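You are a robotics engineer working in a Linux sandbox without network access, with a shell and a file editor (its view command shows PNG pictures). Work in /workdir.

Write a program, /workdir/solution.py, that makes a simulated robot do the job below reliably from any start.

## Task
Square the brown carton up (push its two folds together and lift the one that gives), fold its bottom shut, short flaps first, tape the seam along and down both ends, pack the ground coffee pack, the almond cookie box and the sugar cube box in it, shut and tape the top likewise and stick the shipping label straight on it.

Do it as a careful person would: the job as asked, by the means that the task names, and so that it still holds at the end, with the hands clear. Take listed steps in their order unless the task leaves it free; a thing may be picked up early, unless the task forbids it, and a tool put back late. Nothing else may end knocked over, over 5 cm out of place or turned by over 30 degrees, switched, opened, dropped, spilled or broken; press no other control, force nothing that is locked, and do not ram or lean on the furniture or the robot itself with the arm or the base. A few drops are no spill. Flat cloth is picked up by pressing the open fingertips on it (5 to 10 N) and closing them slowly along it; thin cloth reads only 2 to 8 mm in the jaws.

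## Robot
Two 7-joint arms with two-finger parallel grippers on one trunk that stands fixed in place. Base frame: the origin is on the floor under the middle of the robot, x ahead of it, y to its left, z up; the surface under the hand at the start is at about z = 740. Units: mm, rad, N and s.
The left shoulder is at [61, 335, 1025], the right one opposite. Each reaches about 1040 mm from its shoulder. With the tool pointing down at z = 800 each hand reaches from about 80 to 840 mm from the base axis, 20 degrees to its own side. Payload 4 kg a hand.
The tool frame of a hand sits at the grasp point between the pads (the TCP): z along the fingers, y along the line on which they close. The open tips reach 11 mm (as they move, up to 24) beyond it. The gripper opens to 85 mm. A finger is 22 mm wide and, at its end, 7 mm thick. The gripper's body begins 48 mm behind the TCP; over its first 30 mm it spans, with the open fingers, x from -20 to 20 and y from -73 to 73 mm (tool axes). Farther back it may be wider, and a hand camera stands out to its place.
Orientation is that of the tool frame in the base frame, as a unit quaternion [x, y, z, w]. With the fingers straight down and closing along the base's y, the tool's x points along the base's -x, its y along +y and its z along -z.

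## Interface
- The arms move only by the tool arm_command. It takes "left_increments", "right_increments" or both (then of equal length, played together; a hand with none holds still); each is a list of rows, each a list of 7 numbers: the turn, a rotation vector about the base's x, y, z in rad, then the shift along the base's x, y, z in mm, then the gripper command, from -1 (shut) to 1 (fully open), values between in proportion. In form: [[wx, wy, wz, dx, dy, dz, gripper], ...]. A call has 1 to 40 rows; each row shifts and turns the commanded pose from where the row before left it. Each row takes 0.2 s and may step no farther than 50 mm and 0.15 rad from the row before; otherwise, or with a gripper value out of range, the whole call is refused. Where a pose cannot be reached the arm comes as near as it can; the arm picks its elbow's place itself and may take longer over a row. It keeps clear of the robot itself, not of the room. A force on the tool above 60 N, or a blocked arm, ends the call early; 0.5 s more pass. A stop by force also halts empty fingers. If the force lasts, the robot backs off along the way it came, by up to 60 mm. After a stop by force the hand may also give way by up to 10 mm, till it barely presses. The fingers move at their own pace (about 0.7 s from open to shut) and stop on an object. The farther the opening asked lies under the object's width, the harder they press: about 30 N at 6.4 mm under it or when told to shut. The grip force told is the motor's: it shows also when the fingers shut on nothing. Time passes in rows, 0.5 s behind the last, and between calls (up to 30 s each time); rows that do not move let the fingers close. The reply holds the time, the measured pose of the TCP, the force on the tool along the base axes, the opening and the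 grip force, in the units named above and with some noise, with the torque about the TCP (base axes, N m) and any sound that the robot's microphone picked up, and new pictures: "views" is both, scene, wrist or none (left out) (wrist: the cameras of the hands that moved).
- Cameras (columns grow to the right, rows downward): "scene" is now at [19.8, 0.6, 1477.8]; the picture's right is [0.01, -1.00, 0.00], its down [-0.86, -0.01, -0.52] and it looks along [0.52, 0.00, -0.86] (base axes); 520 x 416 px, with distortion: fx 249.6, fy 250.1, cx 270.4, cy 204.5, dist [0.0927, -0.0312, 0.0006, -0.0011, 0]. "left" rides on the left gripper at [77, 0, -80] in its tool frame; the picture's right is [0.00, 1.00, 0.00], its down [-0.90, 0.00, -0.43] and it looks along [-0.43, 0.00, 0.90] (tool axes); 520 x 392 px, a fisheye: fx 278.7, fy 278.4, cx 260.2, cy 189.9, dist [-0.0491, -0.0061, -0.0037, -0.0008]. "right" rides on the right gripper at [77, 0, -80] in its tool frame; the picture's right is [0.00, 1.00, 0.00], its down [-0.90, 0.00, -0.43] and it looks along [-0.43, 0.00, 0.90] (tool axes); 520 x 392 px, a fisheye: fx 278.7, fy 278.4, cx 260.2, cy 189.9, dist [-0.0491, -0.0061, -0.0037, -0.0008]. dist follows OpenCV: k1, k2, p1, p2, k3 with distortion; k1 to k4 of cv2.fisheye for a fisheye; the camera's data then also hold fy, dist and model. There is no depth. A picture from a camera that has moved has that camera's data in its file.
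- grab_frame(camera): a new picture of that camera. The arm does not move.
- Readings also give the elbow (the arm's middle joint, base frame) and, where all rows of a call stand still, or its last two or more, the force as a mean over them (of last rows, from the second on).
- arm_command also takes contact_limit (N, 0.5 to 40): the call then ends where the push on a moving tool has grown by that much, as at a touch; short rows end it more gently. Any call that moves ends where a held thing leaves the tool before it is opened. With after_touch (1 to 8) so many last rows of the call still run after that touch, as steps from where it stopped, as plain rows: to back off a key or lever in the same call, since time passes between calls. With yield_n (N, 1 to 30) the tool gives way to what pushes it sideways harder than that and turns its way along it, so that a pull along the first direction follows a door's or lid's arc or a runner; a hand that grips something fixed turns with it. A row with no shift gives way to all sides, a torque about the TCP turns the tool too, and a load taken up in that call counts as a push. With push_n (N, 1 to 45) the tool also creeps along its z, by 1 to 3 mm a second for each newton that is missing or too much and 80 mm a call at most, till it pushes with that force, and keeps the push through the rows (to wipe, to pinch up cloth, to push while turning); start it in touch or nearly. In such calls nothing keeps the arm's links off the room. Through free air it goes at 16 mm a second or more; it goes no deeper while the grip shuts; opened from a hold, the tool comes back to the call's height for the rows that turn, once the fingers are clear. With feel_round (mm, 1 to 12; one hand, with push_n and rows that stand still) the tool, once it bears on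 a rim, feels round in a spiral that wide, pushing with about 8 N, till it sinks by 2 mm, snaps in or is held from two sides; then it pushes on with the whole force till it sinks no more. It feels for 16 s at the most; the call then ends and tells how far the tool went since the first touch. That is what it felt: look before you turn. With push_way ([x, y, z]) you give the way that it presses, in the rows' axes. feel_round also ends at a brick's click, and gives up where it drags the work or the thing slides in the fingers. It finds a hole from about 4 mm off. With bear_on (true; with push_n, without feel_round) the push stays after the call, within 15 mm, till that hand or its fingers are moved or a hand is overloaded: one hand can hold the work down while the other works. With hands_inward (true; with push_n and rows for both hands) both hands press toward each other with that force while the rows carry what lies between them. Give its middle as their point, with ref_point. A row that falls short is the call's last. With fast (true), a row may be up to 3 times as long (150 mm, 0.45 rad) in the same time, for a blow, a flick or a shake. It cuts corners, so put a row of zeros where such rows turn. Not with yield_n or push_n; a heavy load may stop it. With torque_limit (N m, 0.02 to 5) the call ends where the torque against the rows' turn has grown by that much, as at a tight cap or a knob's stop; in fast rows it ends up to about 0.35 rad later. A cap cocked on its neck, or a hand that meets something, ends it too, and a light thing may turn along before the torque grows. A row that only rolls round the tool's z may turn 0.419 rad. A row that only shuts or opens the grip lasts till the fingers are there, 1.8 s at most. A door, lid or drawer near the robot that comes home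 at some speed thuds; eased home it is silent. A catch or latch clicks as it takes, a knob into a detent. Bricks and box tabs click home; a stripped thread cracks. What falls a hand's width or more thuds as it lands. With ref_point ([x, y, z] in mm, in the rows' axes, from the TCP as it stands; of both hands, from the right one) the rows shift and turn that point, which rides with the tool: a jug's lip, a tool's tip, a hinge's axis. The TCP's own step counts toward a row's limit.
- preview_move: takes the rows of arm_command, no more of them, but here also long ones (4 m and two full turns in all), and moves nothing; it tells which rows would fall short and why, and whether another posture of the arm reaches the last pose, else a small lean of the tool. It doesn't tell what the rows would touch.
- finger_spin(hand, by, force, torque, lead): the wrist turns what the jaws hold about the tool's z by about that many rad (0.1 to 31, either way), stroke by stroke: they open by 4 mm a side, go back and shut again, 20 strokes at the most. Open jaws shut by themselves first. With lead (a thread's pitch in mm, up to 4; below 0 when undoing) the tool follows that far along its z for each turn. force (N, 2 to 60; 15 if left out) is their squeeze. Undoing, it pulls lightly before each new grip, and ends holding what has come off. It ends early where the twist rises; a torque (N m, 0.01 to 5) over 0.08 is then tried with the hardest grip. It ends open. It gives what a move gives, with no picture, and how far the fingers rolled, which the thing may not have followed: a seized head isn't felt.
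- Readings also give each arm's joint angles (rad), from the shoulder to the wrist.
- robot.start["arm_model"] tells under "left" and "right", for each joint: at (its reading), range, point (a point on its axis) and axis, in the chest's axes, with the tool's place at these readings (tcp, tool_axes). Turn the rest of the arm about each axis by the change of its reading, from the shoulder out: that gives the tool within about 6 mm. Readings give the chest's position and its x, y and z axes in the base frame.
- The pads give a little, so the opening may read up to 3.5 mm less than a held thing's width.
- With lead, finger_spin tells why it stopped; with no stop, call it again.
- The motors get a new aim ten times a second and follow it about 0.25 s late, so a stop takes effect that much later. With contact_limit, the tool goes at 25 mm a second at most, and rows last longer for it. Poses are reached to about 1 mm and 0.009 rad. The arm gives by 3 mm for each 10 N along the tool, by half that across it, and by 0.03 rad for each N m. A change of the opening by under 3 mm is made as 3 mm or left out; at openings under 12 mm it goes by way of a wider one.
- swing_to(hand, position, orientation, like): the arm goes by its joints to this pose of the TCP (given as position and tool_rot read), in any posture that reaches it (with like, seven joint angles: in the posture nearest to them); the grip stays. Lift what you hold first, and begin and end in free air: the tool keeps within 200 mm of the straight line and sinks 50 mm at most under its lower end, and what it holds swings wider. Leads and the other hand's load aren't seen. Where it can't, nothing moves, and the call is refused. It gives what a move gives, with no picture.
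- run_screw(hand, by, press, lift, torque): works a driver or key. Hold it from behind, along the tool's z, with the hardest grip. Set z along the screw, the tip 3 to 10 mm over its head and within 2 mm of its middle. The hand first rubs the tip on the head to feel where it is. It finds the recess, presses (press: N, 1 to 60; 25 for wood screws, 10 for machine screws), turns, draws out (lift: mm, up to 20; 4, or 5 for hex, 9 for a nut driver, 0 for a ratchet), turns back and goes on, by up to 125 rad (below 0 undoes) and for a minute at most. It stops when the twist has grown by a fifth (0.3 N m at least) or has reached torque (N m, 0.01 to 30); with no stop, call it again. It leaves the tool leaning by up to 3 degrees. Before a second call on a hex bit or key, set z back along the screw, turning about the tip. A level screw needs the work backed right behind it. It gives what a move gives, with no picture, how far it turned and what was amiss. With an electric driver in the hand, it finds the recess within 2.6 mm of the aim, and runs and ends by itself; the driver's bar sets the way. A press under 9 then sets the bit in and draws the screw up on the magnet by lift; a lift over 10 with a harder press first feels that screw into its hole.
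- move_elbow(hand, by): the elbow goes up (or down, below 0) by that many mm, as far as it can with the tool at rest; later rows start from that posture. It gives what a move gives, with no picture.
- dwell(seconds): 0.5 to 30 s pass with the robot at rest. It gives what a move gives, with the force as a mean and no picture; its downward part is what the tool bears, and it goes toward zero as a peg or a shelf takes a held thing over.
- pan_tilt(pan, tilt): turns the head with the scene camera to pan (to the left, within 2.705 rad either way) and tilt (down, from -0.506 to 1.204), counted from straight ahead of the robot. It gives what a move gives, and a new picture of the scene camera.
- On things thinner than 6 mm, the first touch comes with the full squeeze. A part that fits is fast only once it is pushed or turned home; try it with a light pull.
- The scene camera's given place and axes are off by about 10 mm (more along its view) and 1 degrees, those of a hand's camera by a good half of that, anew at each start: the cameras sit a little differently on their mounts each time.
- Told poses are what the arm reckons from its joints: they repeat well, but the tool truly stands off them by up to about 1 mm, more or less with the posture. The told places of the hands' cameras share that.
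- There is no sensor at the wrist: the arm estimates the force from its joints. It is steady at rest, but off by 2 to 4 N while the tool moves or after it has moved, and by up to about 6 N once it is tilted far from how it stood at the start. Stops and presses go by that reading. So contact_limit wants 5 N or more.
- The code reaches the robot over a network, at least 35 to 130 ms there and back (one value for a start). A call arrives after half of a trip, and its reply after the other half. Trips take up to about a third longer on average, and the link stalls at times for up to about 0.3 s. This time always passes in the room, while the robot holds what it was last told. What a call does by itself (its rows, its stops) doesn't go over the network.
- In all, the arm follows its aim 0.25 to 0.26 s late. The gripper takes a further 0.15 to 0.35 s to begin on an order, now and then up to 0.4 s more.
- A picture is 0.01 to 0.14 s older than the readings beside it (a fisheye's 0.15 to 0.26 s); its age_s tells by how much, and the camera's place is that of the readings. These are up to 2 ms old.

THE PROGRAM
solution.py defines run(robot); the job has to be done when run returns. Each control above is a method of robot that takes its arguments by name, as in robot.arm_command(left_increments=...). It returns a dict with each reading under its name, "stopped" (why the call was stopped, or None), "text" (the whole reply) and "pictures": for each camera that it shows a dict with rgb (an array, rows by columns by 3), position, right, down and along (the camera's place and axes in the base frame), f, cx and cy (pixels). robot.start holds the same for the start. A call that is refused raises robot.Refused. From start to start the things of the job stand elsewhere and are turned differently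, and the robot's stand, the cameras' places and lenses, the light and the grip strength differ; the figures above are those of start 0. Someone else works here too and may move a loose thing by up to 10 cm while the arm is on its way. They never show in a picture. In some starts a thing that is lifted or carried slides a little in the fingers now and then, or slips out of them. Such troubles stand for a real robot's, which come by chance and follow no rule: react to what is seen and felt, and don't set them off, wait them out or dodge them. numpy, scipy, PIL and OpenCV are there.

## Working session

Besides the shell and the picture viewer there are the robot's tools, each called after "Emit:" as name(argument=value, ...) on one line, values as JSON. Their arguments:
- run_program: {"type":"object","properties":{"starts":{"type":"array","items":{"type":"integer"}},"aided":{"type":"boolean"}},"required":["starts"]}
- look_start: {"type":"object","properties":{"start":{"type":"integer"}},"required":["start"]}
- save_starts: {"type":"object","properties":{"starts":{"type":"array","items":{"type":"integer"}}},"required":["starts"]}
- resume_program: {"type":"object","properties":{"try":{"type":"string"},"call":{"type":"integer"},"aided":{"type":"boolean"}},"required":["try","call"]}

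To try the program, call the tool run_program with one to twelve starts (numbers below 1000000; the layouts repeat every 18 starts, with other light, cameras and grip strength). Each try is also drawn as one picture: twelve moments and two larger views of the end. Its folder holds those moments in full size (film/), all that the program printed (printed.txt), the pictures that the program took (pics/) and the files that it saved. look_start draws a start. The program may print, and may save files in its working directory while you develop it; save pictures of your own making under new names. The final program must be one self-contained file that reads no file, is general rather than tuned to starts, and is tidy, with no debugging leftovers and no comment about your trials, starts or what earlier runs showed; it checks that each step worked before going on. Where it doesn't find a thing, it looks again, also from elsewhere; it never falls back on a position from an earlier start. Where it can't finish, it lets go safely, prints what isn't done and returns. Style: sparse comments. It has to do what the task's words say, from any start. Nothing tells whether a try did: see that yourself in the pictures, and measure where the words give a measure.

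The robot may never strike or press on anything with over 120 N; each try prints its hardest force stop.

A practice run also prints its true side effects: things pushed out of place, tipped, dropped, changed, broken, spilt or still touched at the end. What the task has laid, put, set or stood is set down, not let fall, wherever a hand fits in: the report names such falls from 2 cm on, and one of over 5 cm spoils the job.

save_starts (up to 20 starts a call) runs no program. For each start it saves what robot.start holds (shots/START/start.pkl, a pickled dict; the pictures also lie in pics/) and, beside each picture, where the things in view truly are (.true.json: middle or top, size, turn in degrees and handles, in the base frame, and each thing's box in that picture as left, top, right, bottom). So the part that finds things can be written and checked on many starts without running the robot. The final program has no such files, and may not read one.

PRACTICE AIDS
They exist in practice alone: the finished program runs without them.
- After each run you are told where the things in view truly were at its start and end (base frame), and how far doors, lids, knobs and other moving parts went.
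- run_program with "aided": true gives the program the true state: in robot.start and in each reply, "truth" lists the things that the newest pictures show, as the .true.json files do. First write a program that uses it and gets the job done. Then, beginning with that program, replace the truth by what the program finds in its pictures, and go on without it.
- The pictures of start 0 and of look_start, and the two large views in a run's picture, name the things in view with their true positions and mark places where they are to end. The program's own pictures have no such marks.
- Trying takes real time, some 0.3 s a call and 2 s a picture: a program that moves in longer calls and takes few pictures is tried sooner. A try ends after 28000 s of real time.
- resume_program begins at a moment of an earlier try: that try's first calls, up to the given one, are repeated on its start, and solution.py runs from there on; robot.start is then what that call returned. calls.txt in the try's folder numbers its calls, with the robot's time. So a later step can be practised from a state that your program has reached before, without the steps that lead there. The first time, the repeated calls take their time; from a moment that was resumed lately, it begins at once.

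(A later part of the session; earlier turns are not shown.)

Emit:
run_program(starts=[14,9,17], aided=true)

```text
start 14: the program ran to its end; ended at 343 s after 190 calls; force stops 0; side effects: none; picture: runs/024_start14/film.png
truly, at the start (base frame, mm): brown carton middle [429.0, -135.0, 742.0], turned -72.0 degrees; ground coffee pack middle [381.0, 84.0, 760.0], turned 1.0 degrees; brown carton inside top [387.0, -149.0, 813.0], turned -72.0 degrees; almond cookie box middle [442.0, 238.0, 759.0], turned -100.0 degrees; sugar cube box middle [512.0, 117.0, 755.0], turned 173.0 degrees; shipping label middle [668.0, 101.0, 815.0], turned -93.0 degrees; brown carton back wall middle [473.0, -268.0, 751.0], turned to 178.0 degrees (shut 90.0, open 0.0); brown carton back top flap middle [555.0, -241.0, 751.0], turned to 0.0 degrees (shut 90.0, open 0.0); brown carton back bottom flap middle [391.0, -295.0, 751.0], turned to 0.0 degrees (shut 90.0, open 0.0); label feeder middle [698.0, 99.0, 777.0], turned -93.0 degrees; brown carton front top flap middle [511.0, -108.0, 742.0], turned to 0.0 degrees (shut 90.0, open 0.0); brown carton left wall middle [420.0, -107.0, 748.0], turned to 2.0 degrees (shut 90.0, open 0.0); brown carton left top flap middle [498.0, -81.0, 748.0], turned to 0.0 degrees (shut 90.0, open 0.0); brown carton front bottom flap middle [347.0, -163.0, 742.0], turned to 0.0 degrees (shut 90.0, open 0.0); brown carton left bottom flap middle [341.0, -133.0, 748.0], turned to 0.0 degrees (shut 90.0, open 0.0); red tape gun middle [515.0, -456.0, 769.0], turned 1.0 degrees
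truly, at the end (base frame, mm): brown carton middle [452.0, -145.0, 792.0], turned 14.0 degrees; ground coffee pack middle [512.0, -204.0, 767.0], turned -77.0 degrees; brown carton inside top [470.0, -214.0, 748.0], turned 14.0 degrees; almond cookie box middle [432.0, -225.0, 766.0], turned -76.0 degrees; sugar cube box middle [512.0, 117.0, 755.0], turned 173.0 degrees; shipping label middle [668.0, 101.0, 815.0], turned -93.0 degrees; label feeder middle [698.0, 99.0, 777.0], turned -93.0 degrees; brown carton front top flap middle [447.0, -123.0, 870.0], turned to -39.9 degrees (shut 90.0, open 0.0); red napkin middle [653.0, 371.0, 748.0], its own corners [[622.0, 498.0, 741.0], [691.0, 316.0, 754.0], [669.0, 418.0, 755.0], [780.0, 365.0, 749.0]], 36% lying open; brown carton right top flap middle [571.0, -189.0, 875.0], turned to 0.3 degrees (shut 90.0, open 0.0); brown carton right wall middle [572.0, -189.0, 792.0], turned to 87.3 degrees (shut 90.0, open 0.0); brown carton front bottom flap middle [461.0, -180.0, 742.0], turned to 90.2 degrees (shut 90.0, open 0.0); brown carton right bottom flap middle [537.0, -199.0, 746.0], turned to 89.8 degrees (shut 90.0, open 0.0); brown carton back top flap middle [499.0, -305.0, 871.0], turned to -39.5 degrees (shut 90.0, open 0.0); brown carton left top flap middle [374.0, -239.0, 875.0], turned to 0.0 degrees (shut 90.0, open 0.0); brown carton left bottom flap middle [408.0, -229.0, 746.0], turned to 89.8 degrees (shut 90.0, open 0.0)
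truly, parts that move: brown carton back wall turns from 90 (shut) to 0 (open) degrees: 178 at the start, 51.2 to 178 on the way, 92.7 at the end; brown carton back top flap turns from 90 (shut) to 0 (open) degrees: 0 at the start, -76.9 to 7.8 on the way, -39.5 at the end; brown carton back bottom flap turns from 90 (shut) to 0 (open) degrees: 0 at the start, -1.5 to 90.3 on the way, 90.1 at the end; brown carton front top flap turns from 90 (shut) to 0 (open) degrees: 0 at the start, -77.7 to 12.5 on the way, -39.9 at the end; brown carton left wall turns from 90 (shut) to 0 (open) degrees: 2 at the start, 2 to 128.8 on the way, 87.3 at the end; brown carton left top flap turns from 90 (shut) to 0 (open) degrees: 0 at the start, 0 to 0 on the way, 0 at the end; brown carton front bottom flap turns from 90 (shut) to 0 (open) degrees: 0 at the start, -1.5 to 90.3 on the way, 90.2 at the end; brown carton left bottom flap turns from 90 (shut) to 0 (open) degrees: 0 at the start, 0 to 113.2 on the way, 89.8 at the end
Stopped: the sugar cube box can't be taken. Not done: packing, folding the top, taping the top, labelling.

start 9: the program ran to its end; ended at 337 s after 192 calls; force stops 0; side effects: none; picture: runs/024_start9/film.png
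truly, at the start (base frame, mm): ground coffee pack middle [507.0, 143.0, 760.0], turned -14.0 degrees; brown carton inside top [646.0, -44.0, 813.0], turned -95.0 degrees; almond cookie box middle [483.0, 286.0, 759.0], turned -43.0 degrees; sugar cube box middle [645.0, 192.0, 755.0], turned 104.0 degrees; shipping label middle [757.0, 175.0, 815.0], turned -72.0 degrees; brown carton back bottom flap middle [592.0, -179.0, 751.0], turned to 0.0 degrees (shut 90.0, open 0.0); brown carton front bottom flap middle [604.0, -40.0, 742.0], turned to 0.0 degrees (shut 90.0, open 0.0); brown carton left bottom flap middle [611.0, -10.0, 748.0], turned to 0.0 degrees (shut 90.0, open 0.0); label feeder middle [785.0, 185.0, 777.0], turned -72.0 degrees; brown carton back wall middle [678.0, -187.0, 751.0], turned to 178.0 degrees (shut 90.0, open 0.0); brown carton left wall middle [693.0, -18.0, 748.0], turned to 2.0 degrees (shut 90.0, open 0.0); red napkin middle [753.0, 421.0, 748.0], its own corners [[722.0, 548.0, 741.0], [791.0, 366.0, 754.0], [769.0, 468.0, 755.0], [880.0, 415.0, 749.0]], 36% lying open
truly, at the end (base frame, mm): brown carton middle [512.0, -103.0, 792.0], turned 20.0 degrees; ground coffee pack middle [577.0, -156.0, 767.0], turned -70.0 degrees; brown carton inside top [537.0, -170.0, 748.0], turned 20.0 degrees; almond cookie box middle [499.0, -183.0, 766.0], turned -70.0 degrees; sugar cube box middle [645.0, 192.0, 755.0], turned 104.0 degrees; shipping label middle [757.0, 175.0, 815.0], turned -72.0 degrees; label feeder middle [785.0, 185.0, 777.0], turned -72.0 degrees; red napkin middle [753.0, 421.0, 748.0], its own corners [[722.0, 548.0, 741.0], [791.0, 366.0, 754.0], [769.0, 468.0, 755.0], [880.0, 415.0, 749.0]], 36% lying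 open; brown carton front top flap middle [504.0, -81.0, 871.0], turned to -39.4 degrees (shut 90.0, open 0.0); brown carton right top flap middle [635.0, -135.0, 875.0], turned to 0.1 degrees (shut 90.0, open 0.0); brown carton right wall middle [635.0, -135.0, 792.0], turned to 87.4 degrees (shut 90.0, open 0.0); brown carton right bottom flap middle [602.0, -148.0, 745.0], turned to 89.8 degrees (shut 90.0, open 0.0); brown carton front bottom flap middle [524.0, -136.0, 742.0], turned to 90.1 degrees (shut 90.0, open 0.0); brown carton left top flap middle [444.0, -204.0, 875.0], turned to 0.0 degrees (shut 90.0, open 0.0); brown carton back top flap middle [575.0, -258.0, 870.0], turned to -40.6 degrees (shut 90.0, open 0.0); brown carton back bottom flap middle [555.0, -202.0, 742.0], turned to 90.0 degrees (shut 90.0, open 0.0)
truly, parts that move: brown carton back bottom flap turns from 90 (shut) to 0 (open) degrees: 0 at the start, -1.5 to 90.3 on the way, 90 at the end; brown carton front bottom flap turns from 90 (shut) to 0 (open) degrees: 0 at the start, -1.2 to 90.3 on the way, 90.1 at the end; brown carton left bottom flap turns from 90 (shut) to 0 (open) degrees: 0 at the start, 0 to 111.2 on the way, 89.8 at the end; brown carton back wall turns from 90 (shut) to 0 (open) degrees: 178 at the start, 51.9 to 178 on the way, 92.6 at the end; brown carton left wall turns from 90 (shut) to 0 (open) degrees: 2 at the start, 2 to 128.1 on the way, 87.4 at the end; brown carton right wall turns from 90 (shut) to 0 (open) degrees: 2 at the start, 2 to 128.1 on the way, 87.4 at the end; brown carton right top flap turns from 90 (shut) to 0 (open) degrees: -0 at the start, -0 to 0.1 on the way, 0.1 at the end; brown carton back top flap turns from 90 (shut) to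 0 (open) degrees: 0 at the start, -78.7 to 8 on the way, -40.6 at the end
Stopped: the sugar cube box can't be taken. Not done: packing, folding the top, taping the top, labelling.

start 17: the program ran to its end; ended at 542 s after 301 calls; force stops 0; side effects: none; picture: runs/024_start17/film.png
truly, at the start (base frame, mm): brown carton middle [429.0, -206.0, 742.0], turned -78.0 degrees; ground coffee pack middle [367.0, -19.0, 760.0], turned 30.0 degrees; brown carton inside top [386.0, -215.0, 813.0], turned -78.0 degrees; almond cookie box middle [366.0, 93.0, 759.0], turned -13.0 degrees; sugar cube box middle [514.0, 24.0, 755.0], turned -113.0 degrees; shipping label middle [653.0, 36.0, 815.0], turned -88.0 degrees; brown carton back top flap middle [542.0, -325.0, 751.0], turned to 0.0 degrees (shut 90.0, open 0.0); red tape gun middle [532.0, -533.0, 769.0], turned 13.0 degrees; brown carton back wall middle [458.0, -343.0, 751.0], turned to 178.0 degrees (shut 90.0, open 0.0); brown carton back bottom flap middle [373.0, -360.0, 751.0], turned to 0.0 degrees (shut 90.0, open 0.0); brown carton front top flap middle [514.0, -188.0, 742.0], turned to 0.0 degrees (shut 90.0, open 0.0); brown carton left top flap middle [504.0, -159.0, 748.0], turned to 0.0 degrees (shut 90.0, open 0.0); brown carton left wall middle [423.0, -176.0, 748.0], turned to 2.0 degrees (shut 90.0, open 0.0); brown carton front bottom flap middle [345.0, -223.0, 742.0], turned to 0.0 degrees (shut 90.0, open 0.0); label feeder middle [683.0, 37.0, 777.0], turned -88.0 degrees; brown carton left bottom flap middle [343.0, -193.0, 748.0], turned to 0.0 degrees (shut 90.0, open 0.0)
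truly, at the end (base frame, mm): brown carton middle [439.0, -145.0, 792.0], turned 23.0 degrees; shipping label middle [451.0, -176.0, 845.0], turned -66.0 degrees; brown carton front top flap middle [453.0, -178.0, 843.0], turned to 90.0 degrees (shut 90.0, open 0.0); brown carton left top flap middle [408.0, -234.0, 839.0], turned to 89.7 degrees (shut 90.0, open 0.0); brown carton right top flap middle [531.0, -185.0, 839.0], turned to 89.7 degrees (shut 90.0, open 0.0); brown carton back top flap middle [486.0, -242.0, 843.0], turned to 89.9 degrees (shut 90.0, open 0.0); brown carton left wall middle [376.0, -250.0, 792.0], turned to 87.4 degrees (shut 90.0, open 0.0); brown carton right wall middle [563.0, -170.0, 792.0], turned to 87.4 degrees (shut 90.0, open 0.0); label feeder middle [683.0, 37.0, 777.0], turned -88.0 degrees; brown carton back wall middle [500.0, -275.0, 792.0], turned to 92.6 degrees (shut 90.0, open 0.0); red tape gun middle [553.0, -530.0, 769.0], turned 13.0 degrees
truly, parts that move: brown carton back top flap turns from 90 (shut) to 0 (open) degrees: 0 at the start, -78.8 to 90.2 on the way, 89.9 at the end; brown carton back wall turns from 90 (shut) to 0 (open) degrees: 178 at the start, 51.1 to 178 on the way, 92.6 at the end; brown carton back bottom flap turns from 90 (shut) to 0 (open) degrees: 0 at the start, -1.5 to 90.3 on the way, 90 at the end; brown carton front top flap turns from 90 (shut) to 0 (open) degrees: 0 at the start, -75.6 to 90.3 on the way, 90 at the end; brown carton left top flap turns from 90 (shut) to 0 (open) degrees: 0 at the start, 0 to 106 on the way, 89.7 at the end; brown carton left wall turns from 90 (shut) to 0 (open) degrees: 2 at the start, 2 to 128.9 on the way, 87.4 at the end; brown carton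 front bottom flap turns from 90 (shut) to 0 (open) degrees: 0 at the start, -1.1 to 90.3 on the way, 90 at the end; brown carton left bottom flap turns from 90 (shut) to 0 (open) degrees: 0 at the start, 0 to 109.7 on the way, 89.7 at the end
```

```bash
cd /workdir; ./lg 024_start17 1 400 150 | sed -n '/== 4/,/== 5/p' | sed -e 's/|l [^|]*F/|lF/' | cut -c1-130
```

```text
== 4 taping the bottom  call 79 t=147 box 472 -209 19.0
#80 fetch_gun:1052 t=150 |lF1,-0,18 w88 |r 493,-559,881 F2,-1,-1 w55
#82 fetch_gun:1055 t=151 |lF1,-0,18 w88 |r 494,-559,820 F2,2,-1 w55
#83 fetch_gun:1056 t=153 |lF1,-0,18 w88 |r 494,-559,770 F1,1,-1 w55
#84 fetch_gun:1056 t=156 |lF1,-0,18 w88 |r 494,-560,770 F0,2,-1 w22
#85 fetch_gun:1057 t=159 |lF1,-0,18 w88 |r 494,-560,1040 F0,2,-4 w22
   gun droop 35.5 grip [-53.9 -17.6  -6.2]
   posture right 0.14 -> 0.43 [-0.79  0.89 -1.2   0.96 -0.19  1.6  -1.19]
#87 tape:1093 t=160 |lF1,-0,18 w88 |r 494,-560,1040 F0,3,-5 w22
#88 tape:1093 t=163 |lF1,-0,18 w88 |r 583,-272,1177 F-0,1,-4 w22
#89 tape:1093 t=165 |lF1,-0,18 w88 |r 581,-271,1176 F0,2,-4 w22
#90 tape:1093 t=166 |lF1,-0,18 w88 |r 581,-271,1176 F-0,2,-4 w22
#91 tape:1094 t=168 |lF1,1,18 w88 |r 585,-163,1064 F1,1,-4 w22
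   roller 130.9 0.7 126.7 lean -12.2  aim 130.0 126.0  F [ 1.2  0.2 -4.4]
   gun droop 35.5 grip [-54.1 -17.2  -5.7]
#93 tape:1098 t=171 |lF1,0,18 w88 |r 566,-171,1064 F3,3,-3 w22
   roller 112.5 -0.2 126.9 lean -13.0  aim 108.0 126.0  F [ 3.9  1.4 -3.4]
#94 tape:1098 t=172 |lF1,0,18 w88 |r 563,-172,1064 F4,3,-4 w22
   roller 111.0 -0.2 126.9 lean -13.4  aim 104.0 126.0  F [ 5.1  0.9 -4.3]
#95 tape:1104 t=174 |lF1,0,18 w88 |r 562,-172,1112 F3,-1,-2 w22 heard=rip
   roller 109.2 -0.9 174.5 lean -13.3  aim 104.0 173.0  F [ 2.5 -1.6 -2.4]
#96 tape:1106 t=177 |lF2,-0,17 w88 |r 539,-180,1124 F2,2,4 w22 heard=rip
   roller 83.6 0.8 186.1 lean -12.9  aim 80.0 182.0  F [2.7 1.2 4.2]
#97 tape:1108 t=178 |lF2,-0,17 w88 |r 537,-181,1124 F2,3,4 w22
   roller 82.1 0.3 186.0 lean -13.0  aim 78.0 182.1  F [2.7 2.  4.4]
   T on top c=449,-141,861 yaw=-161.0 tilt=90 bb=90 bw=93 fb=90 lb=90 lw=87 rb=90 rw=87
#99 tape:1111 t=180 |lF1,-1,-0 w85 |r 537,-181,1124 F2,2,-2 w22 STOP row 3 (left hand): the held thing left the tool; the commande
#100 tape:1111 t=183 |lF1,-0,-1 w85 |r 537,-181,1124 F1,2,0 w22 heard=rip
#101 tape:1112 t=184 |lF-0,1,9 w86 |r 537,-181,1124 F1,2,-0 w22
   T side c=449,-141,861 yaw=-161.0 tilt=90 bb=90 bw=93 fb=90 lb=90 lw=87 rb=90 rw=87
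   gun droop 35.7 grip [-54.2 -17.6  -5.1]
#104 tape:1115 t=188 |lF-0,0,9 w86 |r 463,-206,1124 F2,2,7 w22 heard=rip, rip
   roller 5.1 1.6 186.4 lean -13.4  aim 0.0 182.1  F [2.  1.  7.2]
#105 tape:1116 t=194 |lF-0,1,9 w86 |r 257,-279,1071 F-0,1,1 w22 heard=rip, rip, rip, rip
   roller -95.4 -0.5 182.2 lean -51.1  aim -96.0 182.1  F [0.3 0.9 1.4]
   T near c=449,-141,861 yaw=-161.0 tilt=90 bb=90 bw=93 fb=90 lb=90 lw=87 rb=90 rw=87
#107 tape:1119 t=198 |lF-0,1,9 w86 |r 247,-283,1058 F-1,1,10 w24
   roller -101.8 1.1 173.4 lean -52.8  aim -106.0 166.0  F [-0.7  1.5  9.9]
#108 tape:1121 t=200 |lF0,0,9 w86 |r 253,-280,1032 F-0,-0,9 w32 heard=rip
   roller -94.7 0.5 147.8 lean -53.0  aim -100.0 141.0  F [-0.3 -0.3  8.8]
#109 tape:1122 t=202 |lF0,0,9 w86 |r 253,-280,1002 F0,1,6 w38
   roller -94.8 -0.6 118.6 lean -53.0  aim -100.0 112.0  F [0.5 1.  5.7]
   NO RIP down the near end
   T down c=449,-141,861 yaw=-161.0 tilt=90 bb=90 bw=93 fb=90 lb=90 lw=87 rb=90 rw=87
#111 tape:1125 t=204 |lF-0,0,9 w86 |r 264,-277,1013 F-0,2,7 w39
   roller -95.6 -1.0 118.5 lean -48.1  aim -101.3 112.0  F [0.3 2.  7.2]
#112 tape:1125 t=206 |lF0,0,9 w86 |r 273,-273,1020 F-1,0,6 w40
   roller -96.7 -0.9 117.6 lean -44.2  aim -102.7 112.0  F [-1.2  0.6  6.1]
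#113 tape:1125 t=207 |lF0,0,9 w86 |r 283,-270,1028 F-1,-1,7 w40
   roller -98.1 -2.2 117.3 lean -40.1  aim -104.0 112.0  F [-1.1 -0.5  6.5]
#114 tape:1125 t=209 |lF0,0,9 w86 |r 294,-266,1034 F-1,0,5 w41
   roller -99.0 -2.5 116.5 lean -35.9  aim -105.3 112.0  F [-1.2  0.6  5. ]
   NO SNAP
#115 tape:1130 t=211 |lF0,0,9 w86 |r 259,-278,1027 F1,1,3 w36
   roller -130.6 -2.0 112.7 lean -37.7  aim -135.0 110.0  F [1.7 0.6 2.8]
   T cut c=449,-141,861 yaw=-161.0 tilt=90 bb=90 bw=93 fb=90 lb=90 lw=87 rb=90 rw=87
#117 tape:1132 t=214 |lF-0,1,9 w86 |r 401,-410,1127 F-0,1,-4 w22 heard=snap
   roller -81.8 -170.3 195.4 lean -24.7  aim -80.0 196.0  F [ 0.   0.7 -4.5]
#118 tape:1134 t=215 |lF1,-0,1 w85 |r 402,-410,1127 F1,-0,-2 w22
#119 return_gun:1069 t=218 |lF1,0,0 w85 |r 484,-564,1016 F1,2,-4 w22
#120 return_gun:1070 t=220 |lF1,0,0 w85 |r 483,-562,906 F1,1,-4 w22
#121 return_gun:1071 t=223 |lF1,0,1 w85 |r 483,-562,767 F-0,-1,1 w22
#122 return_gun:1072 t=226 |lF1,-0,1 w85 |r 483,-562,767 F-0,0,-0 w55
#123 return_gun:1073 t=227 |lF1,-0,0 w85 |r 483,-561,877 F-0,0,-2 w55
== 5 turning the carton over  call 124 t=227 box 472 -209 19.0
```

View /workdir/runs/024_start17/film.png

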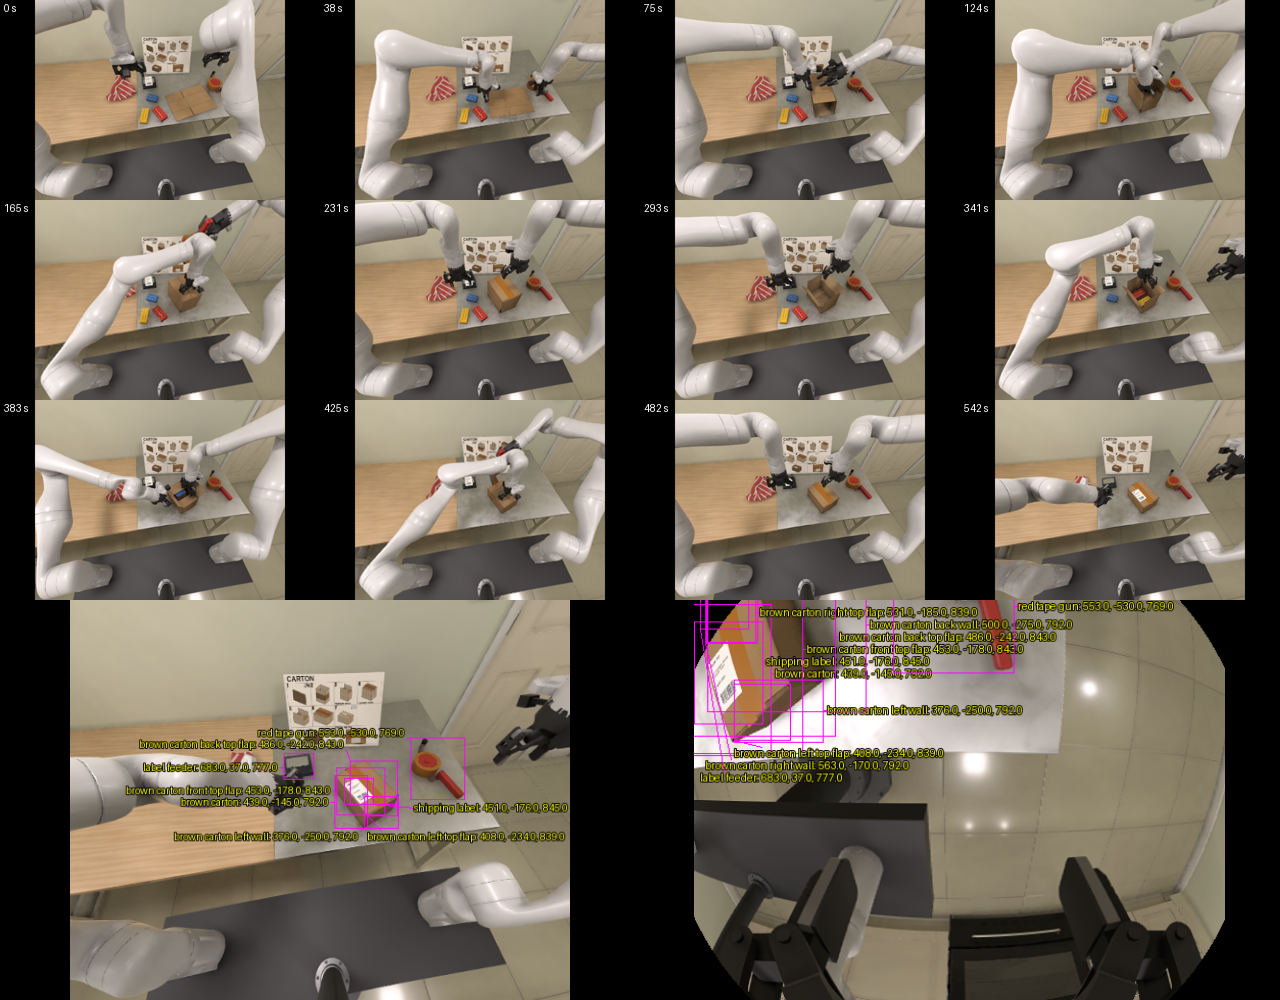

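```bash
cd /workdir; ls; wc -l src/*; cat src/00_base.py src/05_dbg.py
```

```text
__pycache__
build.sh
dev
dv.py
ed.py
kmap.py
known.py
lg
maps.py
mk.py
mock.py
mockall.sh
mont.py
pics
runs
shots
solution.py
src
start0
tmp
tools_view.py
  123 src/00_base.py
  123 src/05_dbg.py
   84 src/10_arm.py
  123 src/20_bot.py
   51 src/30_shapes.py
   85 src/45_truth.py
  164 src/50_paths.py
   95 src/60_plan.py
  394 src/70_job.py
 1242 total
"""Sets up a flat carton, tapes its bottom, packs three goods, tapes its top and labels it. Units: mm, degrees, N."""
import itertools
import math
import re

import cv2
import numpy as np
from scipy.spatial import ConvexHull
from scipy.spatial.transform import Rotation as Rot

X, Y, Z = np.eye(3)
HANDS = ("left", "right")
SIDE, OTHER = {"left": 1, "right": -1}, {"left": "right", "right": "left"}
TABLE = 740.0
SAFE = 1030.0


class Trouble(Exception):
    """A step didn't work."""


class Slipped(Trouble):
    """The held thing left the hand."""


def vec(*a):
    return np.array(a, float)


def norm(v):
    return float(np.linalg.norm(v))


def unit(v):
    return np.asarray(v, float) / norm(v)


def cosd(a):
    return math.cos(math.radians(a))


def sind(a):
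    return math.sin(math.radians(a))


def wrap(a, period=360):
    return (a + period / 2) % period - period / 2


def rot(axis, deg):
    return Rot.from_rotvec(unit(axis) * math.radians(deg)).as_matrix()


def turn_between(a, b):
    return Rot.from_matrix(b @ a.T).as_rotvec()


class Place:
    """A pose on the table."""

    def __init__(self, x, y, yaw):
        c, s = cosd(yaw), sind(yaw)
        self.yaw, self.c, self.R = yaw, vec(x, y, TABLE), np.array([[c, -s, 0], [s, c, 0], [0, 0, 1]])
        self.e1, self.e2 = self.R[:, 0], self.R[:, 1]

    def at(self, a, b, z=0):
        return self.c + self.R @ (a, b, z)

    def put(self, points):
        return self.c + np.asarray(points, float) @ self.R.T

    def local(self, points):
        return (np.asarray(points, float) - self.c) @ self.R

    def moved(self, a, b, turn=0):
        return Place(*self.at(a, b)[:2], self.yaw + turn)

    def toward(self, other, k):
        return Place(*(self.c + (other.c - self.c) * k)[:2], self.yaw + wrap(other.yaw - self.yaw) * k)


def tool(z, x):
    """Tool axes with the fingers along z and the camera's side towards x."""
    z = unit(z)
    x = unit(np.asarray(x, float) - z * np.dot(x, z))
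    return np.column_stack([x, np.cross(z, x), z])


def tip(opening):
    """How far the fingertips reach beyond the TCP."""
    return math.sqrt(57.5**2 - (opening / 2 - 5.5)**2) - 33


def tips_at(R, point, opening, edge=0):
    """The pose (place, axes, opening) that has the fingertips' middle, or their edge along the tool's x, at point."""
    return np.asarray(point, float) - R @ (edge, 0, tip(opening)), R, opening


def touching(R, point, n, opening):
    """The pose in which the fingertips, pushing along n, just touch the plane through point."""
    return tips_at(R, point - n * (11 * abs(R[:, 0] @ n) + (opening / 2 + 7) * abs(R[:, 1] @ n)), opening)


def within_reach(h, point, R):
    """The axes R of a hand that points down, leaned towards its shoulder as far as it must to reach point."""
    way = (point - vec(61, 335 * SIDE[h], 0)) * (1, 1, 0)
    most = math.sqrt(680**2 - (point[2] - 755)**2)
    return rot(np.cross(way, Z), np.clip((norm(way) - most) / 4.5, 0, 40)) @ R


def reaching(h, pose):
    return pose[0], within_reach(h, pose[0], pose[1]), pose[2]


def shifted(pose, d):
    return (pose[0] + d, *pose[1:])


def raised(pose, z=SAFE):
    return shifted(pose, Z * max(0, z - pose[0][2]))


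FORWARD = tool(-Z, X)

import json, pickle, base64, sys, os, time, traceback
LOG, SEEN = open("log.txt", "w"), open("seen.jsonl", "w")
MOCK = [float(os.environ["MOCK_DROOP"])] if "MOCK_DROOP" in os.environ else None
RESUME, UNTIL, PEEK = None, 99, True
KNOWN, START = None, [-1]
np.set_printoptions(precision=2, suppress=True)


def dbg(*a):
    print(*a, file=LOG, flush=True)


class Counter:
    def __init__(self, robot):
        self.robot, self.start, self.Refused, self.calls = robot, robot.start, robot.Refused, 0

    def __getattr__(self, name):
        def call(**k):
            self.calls += 1
            COUNT[0] = self.calls
            return getattr(self.robot, name)(**k)
        return call


COUNT, JOB = [0], [None]


def dbg_robot(robot):
    pic = robot.start["pictures"]["scene"]
    START[0] = KNOWN["F"].get("%.2f%.2f" % (pic["cx"], pic["f"]), -1)
    return Counter(robot)


def dbg_where():
    f = sys._getframe()
    while f and not (isinstance(f.f_locals.get("self"), Job) and f.f_code.co_name not in ("<lambda>", "park", "look_over", "roll")):
        f = f.f_back
    return "%s:%d" % (f.f_code.co_name, f.f_lineno) if f else ""


def dbg_call(b):
    r = b.last
    s = "#%d %s t=%.0f" % (COUNT[0], dbg_where(), r["t"])
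    for h in HANDS:
        s += " |%s %s F%s w%.0f" % (h[0], ",".join("%.0f" % x for x in b.p[h]), ",".join("%.0f" % x for x in b.force[h]), b.width[h])
    if r.get("heard"):
        s += " heard=%s" % r["heard"]
    if r.get("stopped"):
        s += " STOP " + r["stopped"][11:].replace("the force on the tool changed by as much as was asked; the commanded pose now lies on the row's line, as far along as the tool got", "touch")
    dbg(s)
    dbg("        q", " | ".join(",".join("%.2f" % x for x in b.q[h]) + " e" + ",".join("%.0f" % x for x in r[h + "_elbow"]) + " g%.0f" % r[h + "_grip_force"] for h in HANDS))
    for line in r["text"].split("\n"):
        if "out of reach" in line:
            dbg("   SHORT", line.replace("out of reach, approached as far as the arm can", "")[:200])


def dbg_truth(r, tag, cam):
    T = {t["name"].replace("brown carton ", ""): t for t in r.get("truth", [])}
    if not MOCK:
        print(json.dumps({"call": COUNT[0], "tag": tag, "cam": cam, "truth": T, "hands": {k: v for k, v in r.items() if k.endswith(("position", "tool_rot", "grip_width"))}}), file=SEEN, flush=True)
    return T


def dbg_line(T, tag):
    c = T.get("brown carton")
    s = "   T %s " % tag + ("c=%s yaw=%s tilt=%s " % (",".join("%.0f" % x for x in c["centre"]), c["yaw"], c["tilt"]) if c else "")
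    s += " ".join("%s=%.0f" % ("".join(w[0] for w in n.split()[:2]), t["now"]) for n, t in sorted(T.items()) if "now" in t)
    if c and tag.startswith(("stow", "open", "label", "shut")):
        box = true_box(T)
        for n, t in T.items():
            if (n in GOODS or n == "shipping label") and norm(box.local(t["centre"])[:2]) < 130:
                s += " %s@%s,%d,%d" % (n.split()[1], ",".join("%.0f" % x for x in box.local(t["centre"])), wrap(t["yaw"] - box.yaw - 90, 180), t["tilt"])
    dbg(s)


def dbg_peek(b, tag, cam="scene"):
    if PEEK and not MOCK:
        T = dbg_truth(b.robot.grab_frame(camera=cam), "peek " + tag, cam)
        if T:
            dbg_line(T, tag)


def dbg_roller(b, gun, box, mark):
    A = b.R["right"] @ gun.R.T
    p = box.local(b.p["right"] + A @ (ROLLER - gun.p))
    dbg("   roller %.1f %.1f %.1f lean %.1f  aim %.1f %.1f  F %s" % (*p, math.degrees(math.atan2(-A[:, 0] @ box.e1, -A[2, 0])), mark[0], mark[1], np.round(b.force["right"] @ box.R, 1)))


def dbg_route(b, routes, paths):
    pass


def dbg_stage(job, k, name):
    JOB[0] = job
    if RESUME:
        state = pickle.loads(base64.b64decode(RESUME))
        if k < state["k"]:
            return True
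        if k == state["k"]:
            job.bot.robot.calls = COUNT[0] = state["calls"]
            job.places = {n: Place(*v) for n, v in state["places"].items()}
            job.box, job.droops = state["box"] and Place(*state["box"]), state["droops"]
            job.depth = ground({n: Place(*v) for n, v in state["first"].items()})
            job.first = state["first"]
            job.bot.aim, job.bot.grip = state["aim"], state["grip"]
            job.eyes.__dict__.update(state["eyes"])
    flat = {n: (*p.c[:2], p.yaw) for n, p in job.places.items()}
    if k == 1:
        job.first = flat
    state = dict(k=k, calls=COUNT[0], places=flat, box=job.box and (*job.box.c[:2], job.box.yaw), droops=job.droops, first=getattr(job, "first", None),
                 aim=job.bot.aim, grip=job.bot.grip, eyes={a: v for a, v in job.eyes.__dict__.items() if a != "bot"})
    with open("stage%d.txt" % k, "w") as f:
        f.write(base64.b64encode(pickle.dumps(state)).decode())
    dbg("== %d %s  call %d t=%.0f" % (k, name, COUNT[0], job.bot.last["t"]), job.box and "box %.0f %.0f %.1f" % (*job.box.c[:2], job.box.yaw) or "")
    return k >= UNTIL


def dbg_fail(job, trouble):
    dbg("FAILED", trouble, "|", " ".join("%s:%d" % (f.name, f.lineno) for f in traceback.extract_tb(trouble.__traceback__)))
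    dbg_peek(job.bot, "failed")
    for h in HANDS:
        dbg_peek(job.bot, "failed", h)
```

```bash
cd /workdir; cat src/10_arm.py src/20_bot.py src/30_shapes.py
```

```text
class Arm:
    """Kinematics of one arm, in the base frame."""

    def __init__(self, start, hand):
        m = start["arm_model"][hand]
        axes, chest = np.array(start["chest axes"], float).T, vec(*start["chest position"])
        self.side = SIDE[hand]
        self.at, self.range = vec(*m["at"]), np.array(m["range"])
        self.point = np.array(m["point"]) @ axes.T + chest
        self.axis = np.array([unit(axes @ a) for a in m["axis"]])
        self.tcp = axes @ m["tcp"] + chest
        self.R = Rot.from_matrix(axes @ np.array(m["tool_axes"]).T).as_matrix()
        self.K = np.array([np.cross(np.eye(3), a) for a in self.axis])
        self.KK = self.K @ self.K

    def forward(self, q):
        d = (q - self.at)[:, None, None]
        turns = np.eye(3) + np.sin(d) * self.K + (1 - np.cos(d)) * self.KK
        R, t, points, axes = np.eye(3), np.zeros(3), np.zeros((7, 3)), np.zeros((7, 3))
        for i in range(7):
            points[i], axes[i] = R @ self.point[i] + t, R @ self.axis[i]
            R = R @ turns[i]
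            t = points[i] - R @ self.point[i]
        return R @ self.tcp + t, R @ self.R, points, axes

    def inverse(self, p, R, q, rounds=40, fixed=None):
        q = np.array(q, float)
        for _ in range(rounds):
            tcp, Rq, points, axes = self.forward(q)
            e = np.concatenate([(p - tcp) / 300, cv2.Rodrigues(R @ Rq.T)[0][:, 0]])
            if e @ e < 2e-5:
                return q, True
            arm = (tcp - points) / 300
            J = np.hstack([axes[:, [1, 2, 0]] * arm[:, [2, 0, 1]] - axes[:, [2, 0, 1]] * arm[:, [1, 2, 0]], axes]).T
            if fixed is not None:
                J[:, fixed] = 0
            dq = J.T @ np.linalg.solve(J @ J.T + 1e-3 * np.eye(6), e)
            q = np.clip(q + dq * min(1, 0.4 / max(np.abs(dq).max(), 1e-9)), self.range[:, 0], self.range[:, 1])
        return q, False

    def ease(self, q):
        """How far a posture is from the joints' ends, a straight wrist, the table and the other arm."""
        tcp, _, (*_, elbow, _, _, _), _ = self.forward(q)
        room = np.minimum(q - self.range[:, 0], self.range[:, 1] - q) * [1, 1, 1, 3, 1, 2, 1]
        return min(room.min(), 0.25 + 0.6 * abs(q[5]), (self.side * elbow[1] - min(110, self.side * tcp[1] + 140)) / 200, (elbow[2] - 900) / 250)

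    def follow(self, q, poses, floor=-1.0):
        """The least ease along a path that starts in posture q."""
        p, R = self.forward(q)[:2]
        worst = 9.0
        for p1, R1, *_ in poses:
            a = turn_between(R, R1)
            n = int(max(norm(p1 - p) / 90, norm(a) / 0.3)) + 1
            for k in range(1, n + 1):
                q, ok = self.inverse(p + (p1 - p) * k / n, cv2.Rodrigues(a * k / n)[0] @ R, q, 8)
                worst = min(worst, self.ease(q)) if ok else -1.0
                if worst <= floor:
                    return worst
            p, R = p1, R1
        return worst

    def postures(self, p, R):
        """Postures that reach a pose, for several places of the elbow and both ways of the wrist."""
        for q3 in (-0.6, -0.3, -0.9, 0.0, -1.2, 0.3, -1.5):
            for q5, q7 in ((0, 0), (0, 2), (0, -2), (-1.8, 0), (1.8, 0), (-1.8, 2), (-1.8, -2)):
                q, ok = self.inverse(p, R, [-0.1, 0.7, q3, 1.7, q5, 1.1, q7], 25, fixed=2)
                if ok:
                    other = q * [1, 1, 1, 1, 1, -1, 1]
                    other[[4, 6]] -= math.pi * np.sign(q[[4, 6]])
                    yield from (q, other)
                    break

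    def best(self, poses, near=None):
        """The ease and the first posture of the easiest way along a path, with a usual wrist and a posture like near preferred."""
        top, choice = -1.0, None
        for q in self.postures(*poses[0][:2]):
            share = (0.3 if q[5] < 0 else 1) * (1 if near is None else 1 - 0.06 * np.abs(q - near).max())
            ease = min(self.follow(q, poses, top / share if top > 0 else top), 0.5)
            score = ease * share if ease > 0 else ease
            if score > top:
                top, choice = score, q
        return top, choice


def roll_of(h, R):
    """How a hand is rolled: 0 with its camera ahead, 90 with it outward, -180 with it towards the robot."""
    axis = np.cross(R[:, 2], -Z)
    x = R[:, 0] if norm(axis) < 1e-6 else rot(axis, math.degrees(math.atan2(norm(axis), -R[2, 2]))) @ R[:, 0]
    return wrap(SIDE[h] * math.degrees(math.atan2(x[1], x[0])) + 40) - 40


def rolled(h, roll):
    return rot(Z, SIDE[h] * roll) @ FORWARD


class Bot:
    """Moves the hands along paths of poses (place, axes, opening) and keeps the last readings."""

    def __init__(self, robot):
        self.robot = robot
        self.arm = {h: Arm(robot.start, h) for h in HANDS}
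        self.p, self.R, self.q, self.force, self.width, self.aim = {}, {}, {}, {}, {}, {}
        self.heard = ""
        self.read(robot.start)
        self.grip = dict(self.width)

    def read(self, reply, loaded=()):
        """The hands in loaded keep their commanded pose, which a load may bend them away from."""
        self.last = reply
        self.heard += str(reply.get("heard", ""))
        for h in HANDS:
            self.p[h], self.R[h] = vec(*reply[h + "_position"]), Rot.from_quat(reply[h + "_tool_rot"]).as_matrix()
            self.q[h], self.width[h] = vec(*reply[h + "_joint angles"]), reply[h + "_grip_width"]
            self.force[h] = vec(*reply.get(h + "_mean force", reply[h + "_wrist_force"]))
            if h not in loaded:
                self.aim[h] = (self.p[h], self.R[h])

    def pose(self, h):
        return (*self.aim[h], self.grip[h])

    def rows(self, paths, step, turn):
        """The pose of each row, the hands passing their paths' poses at the same time."""
        out = {h: [self.pose(h)] for h in paths}
        for k in range(max(map(len, paths.values()))):
            legs = {}
            for h, path in paths.items():
                (p, R, _), (p1, R1, opening) = out[h][-1], path[min(k, len(path) - 1)]
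                legs[h] = (p, R, p1 - p, turn_between(R, R1), opening)
            n = math.ceil(max(max(norm(d) / step, norm(a) / turn, 0.5) for _, _, d, a, _ in legs.values()))
            for h, (p, R, d, a, opening) in legs.items():
                out[h] += [(p + d * i / n, cv2.Rodrigues(a * i / n)[0] @ R, opening) for i in range(1, n + 1)]
        return {h: v[1:] for h, v in out.items()}

    def play(self, paths, step=49.0, turn=0.149, settle=0, touch=None, carrying=False):
        """Plays the paths together. With touch (N), tells whether they ended early on a touch."""
        todo = {h: v + v[-1:] * settle for h, v in self.rows(paths, step, turn).items()}
        while any(todo.values()):
            args = {"contact_limit": touch} if touch else {}
            for h, v in todo.items():
                args[h + "_increments"] = [[*map(float, turn_between(a[1], b[1])), *map(float, b[0] - a[0]), float(np.clip(b[2] / 42.5 - 1, -1, 1))]
                                           for a, b in zip([self.aim[h]] + v, v[:40])]
            reply = self.robot.arm_command(**args)
            stop, short = reply["stopped"] or "", "out of reach" in reply["text"]
            row = re.search(r"row (\d+)", stop)
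            n = min(int(row[1]) if row else 40, len(v))
            for h, v in todo.items():
                self.aim[h], self.grip[h] = v[n - 1][:2], v[n - 1][2]
            self.read(reply, () if stop else [h for h in HANDS if not (short and h in todo)])
            dbg_call(self)
            if "left the tool" in stop:
                if carrying:
                    raise Slipped("the held thing slipped out")
            elif "changed by" in stop:
                return True
            elif stop:
                raise Trouble("a hand ran into something")
            elif short and any(norm(self.p[h] - v[n - 1][0]) > 12 or norm(turn_between(self.R[h], v[n - 1][1])) > 0.12 for h, v in todo.items()):
                raise Trouble("a pose is out of reach")
            todo = self.rows({h: v[n - 1:] for h, v in todo.items()}, 49.9, 0.1499) if stop or short and n < len(v) else {h: v[n:] for h, v in todo.items()}
        return False

    def go(self, h, *poses, **how):
        return self.play({h: poses}, **how)

    def both(self, path, **how):
        return self.play({h: path(h) for h in HANDS}, **how)

    def shift(self, h, d, **how):
        return self.go(h, shifted(self.pose(h), d), **how)

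    def jaws(self, h, opening, settle=4):
        self.go(h, (*self.aim[h], opening), settle=settle)
        return self.width[h]

    def travel(self, paths, height=SAFE, **how):
        """Brings each hand through the free air to the first pose of its path, in a posture that suits the whole path."""
        routes, swings = {}, {}
        for h, path in paths.items():
            up, over = raised(self.pose(h), height), raised(path[0], height)
            a, b = roll_of(h, up[1]), roll_of(h, over[1])
            half = cv2.Rodrigues(turn_between(up[1], over[1]) / 2)[0] @ up[1]
            wide = Y * SIDE[h] * 60 * (abs(a - b) > 60 and len(paths) > 1)
            routes[h] = [up, ((up[0] + over[0]) / 2 + wide, half if abs(a - b) < 100 else rolled(h, (a + b) / 2), over[2]), over]
            now = self.arm[h].follow(self.q[h], routes[h] + list(path))
            if now < 0.15:
                ease, q = self.arm[h].best([over, *path], self.q[h])
                dbg("   posture", h, "%.2f -> %.2f" % (now, ease), q)
                if ease > now + 0.03:
                    if self.arm[h].follow(self.q[h], routes[h]) < 0.03 or q[5] * self.q[h][5] < 0:
                        routes[h], over = [raised(up, SAFE + 60)], raised(over, SAFE + 60)
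                    swings[h] = (*over[:2], self.arm[h].inverse(*over[:2], q)[0])
        if swings:
            self.play({h: routes[h][:1] for h in paths}, **how)
            for h in sorted(paths, key=lambda h: -norm(paths[h][0][0] - self.p[OTHER[h]])):
                if routes[h][1:]:
                    self.go(h, *routes[h][1:], **how)
                if h in swings:
                    p, R, q = swings[h]
                    self.read(self.robot.swing_to(hand=h, position=p.tolist(), orientation=Rot.from_matrix(R).as_quat().tolist(), like=q.tolist()), [OTHER[h]])
                    dbg_call(self)
        self.play({h: ([] if swings else routes[h]) + [paths[h][0]] for h in paths}, **how)
        self.aim.update({h: (self.p[h], self.R[h]) for h in paths})

    def wait(self, seconds):
        self.read(self.robot.dwell(seconds=seconds), HANDS)


def block(a0, a1, b0, b1, z0, z1):
    return vec(*itertools.product((a0, a1), (b0, b1), (z0, z1)))


def drum(a, b, r, z0, z1, n=16):
    return vec(*[(a + r * cosd(t), b + r * sind(t), z) for t in np.arange(n) * 360 / n for z in (z0, z1)])


GOODS = {"ground coffee pack": (115, 58, 40), "almond cookie box": (110, 52, 38), "sugar cube box": (85, 55, 30)}
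BULK = {
    "flat carton": [block(-100, 241, -121, 121, 0, 13)],
    "tape gun": [drum(33, 10, 56, 0, 58, 8), block(60, 154, -63, -15, 0, 58), block(-153, -20, -29, -5, 0, 50)],
    "label": [block(-25, 86, -60, 60, 0, 77), block(-51, 0, -30, 30, 70, 77)],
    "leaflet": [np.vstack([block(0, 193, -210, 210, 0, 25), block(180, 193, -210, 210, 0, 265)])],
    **{name: [block(-a / 2, a / 2, -b / 2, b / 2, 0, c)] for name, (a, b, c) in GOODS.items()},
}


def outline(a0, a1, b0, b1, z, spacing=25):
    a, b = (np.linspace(lo, hi, int((hi - lo) / spacing) + 2) for lo, hi in ((a0, a1), (b0, b1)))
    return vec(*[(i, j, z) for i in a for j in (b0, b1)], *[(i, j, z) for j in b[1:-1] for i in (a0, a1)])


def hand_points(pose):
    """Points on the hand's hull: fingers, knuckles, camera and wrist."""
    p, R, opening = pose
    w = opening / 2
    cuts = ((0, -11, 11, w + 7), (30, -11, 11, w + 12), (35, -20, 20, w + 17), (60, -20, 20, min(73, w + 40)), (95, -20, 20, min(73, w + 61)),
            (105, -58, 97, 22), (145, -58, 97, 22), (145, -45, 45, 45), (215, -45, 45, 45), (285, -45, 45, 45))
    points = np.vstack([outline(x0, x1, -y, y, tip(opening) - back, 45) for back, x0, x1, y in cuts])
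    return p + points @ R.T


class Room:
    """The things on the table, as obstacles."""

    def __init__(self, places):
        self.planes = [ConvexHull(place.put(part)).equations for name, place in places.items() for part in BULK[name]]

    def gap(self, points):
        """The least distance of each set of points (the last but one axis) from the things."""
        return np.min([(points @ e[:, :3].T + e[:, 3]).max(-1).min(-1) for e in self.planes], 0)


def ground(places):
    """A function for how deep points lie within the part of the table that the things show to be there."""
    feet = [place.put(block(-60, 200, -50, 50, 0, 0) if name == "flat carton" else np.vstack(BULK[name])) for name, place in places.items()]
    e = ConvexHull(np.vstack(feet)[:, :2]).equations
    return lambda points: -(points[..., :2] @ e[:, :2].T + e[:, 2]).max(-1)
```

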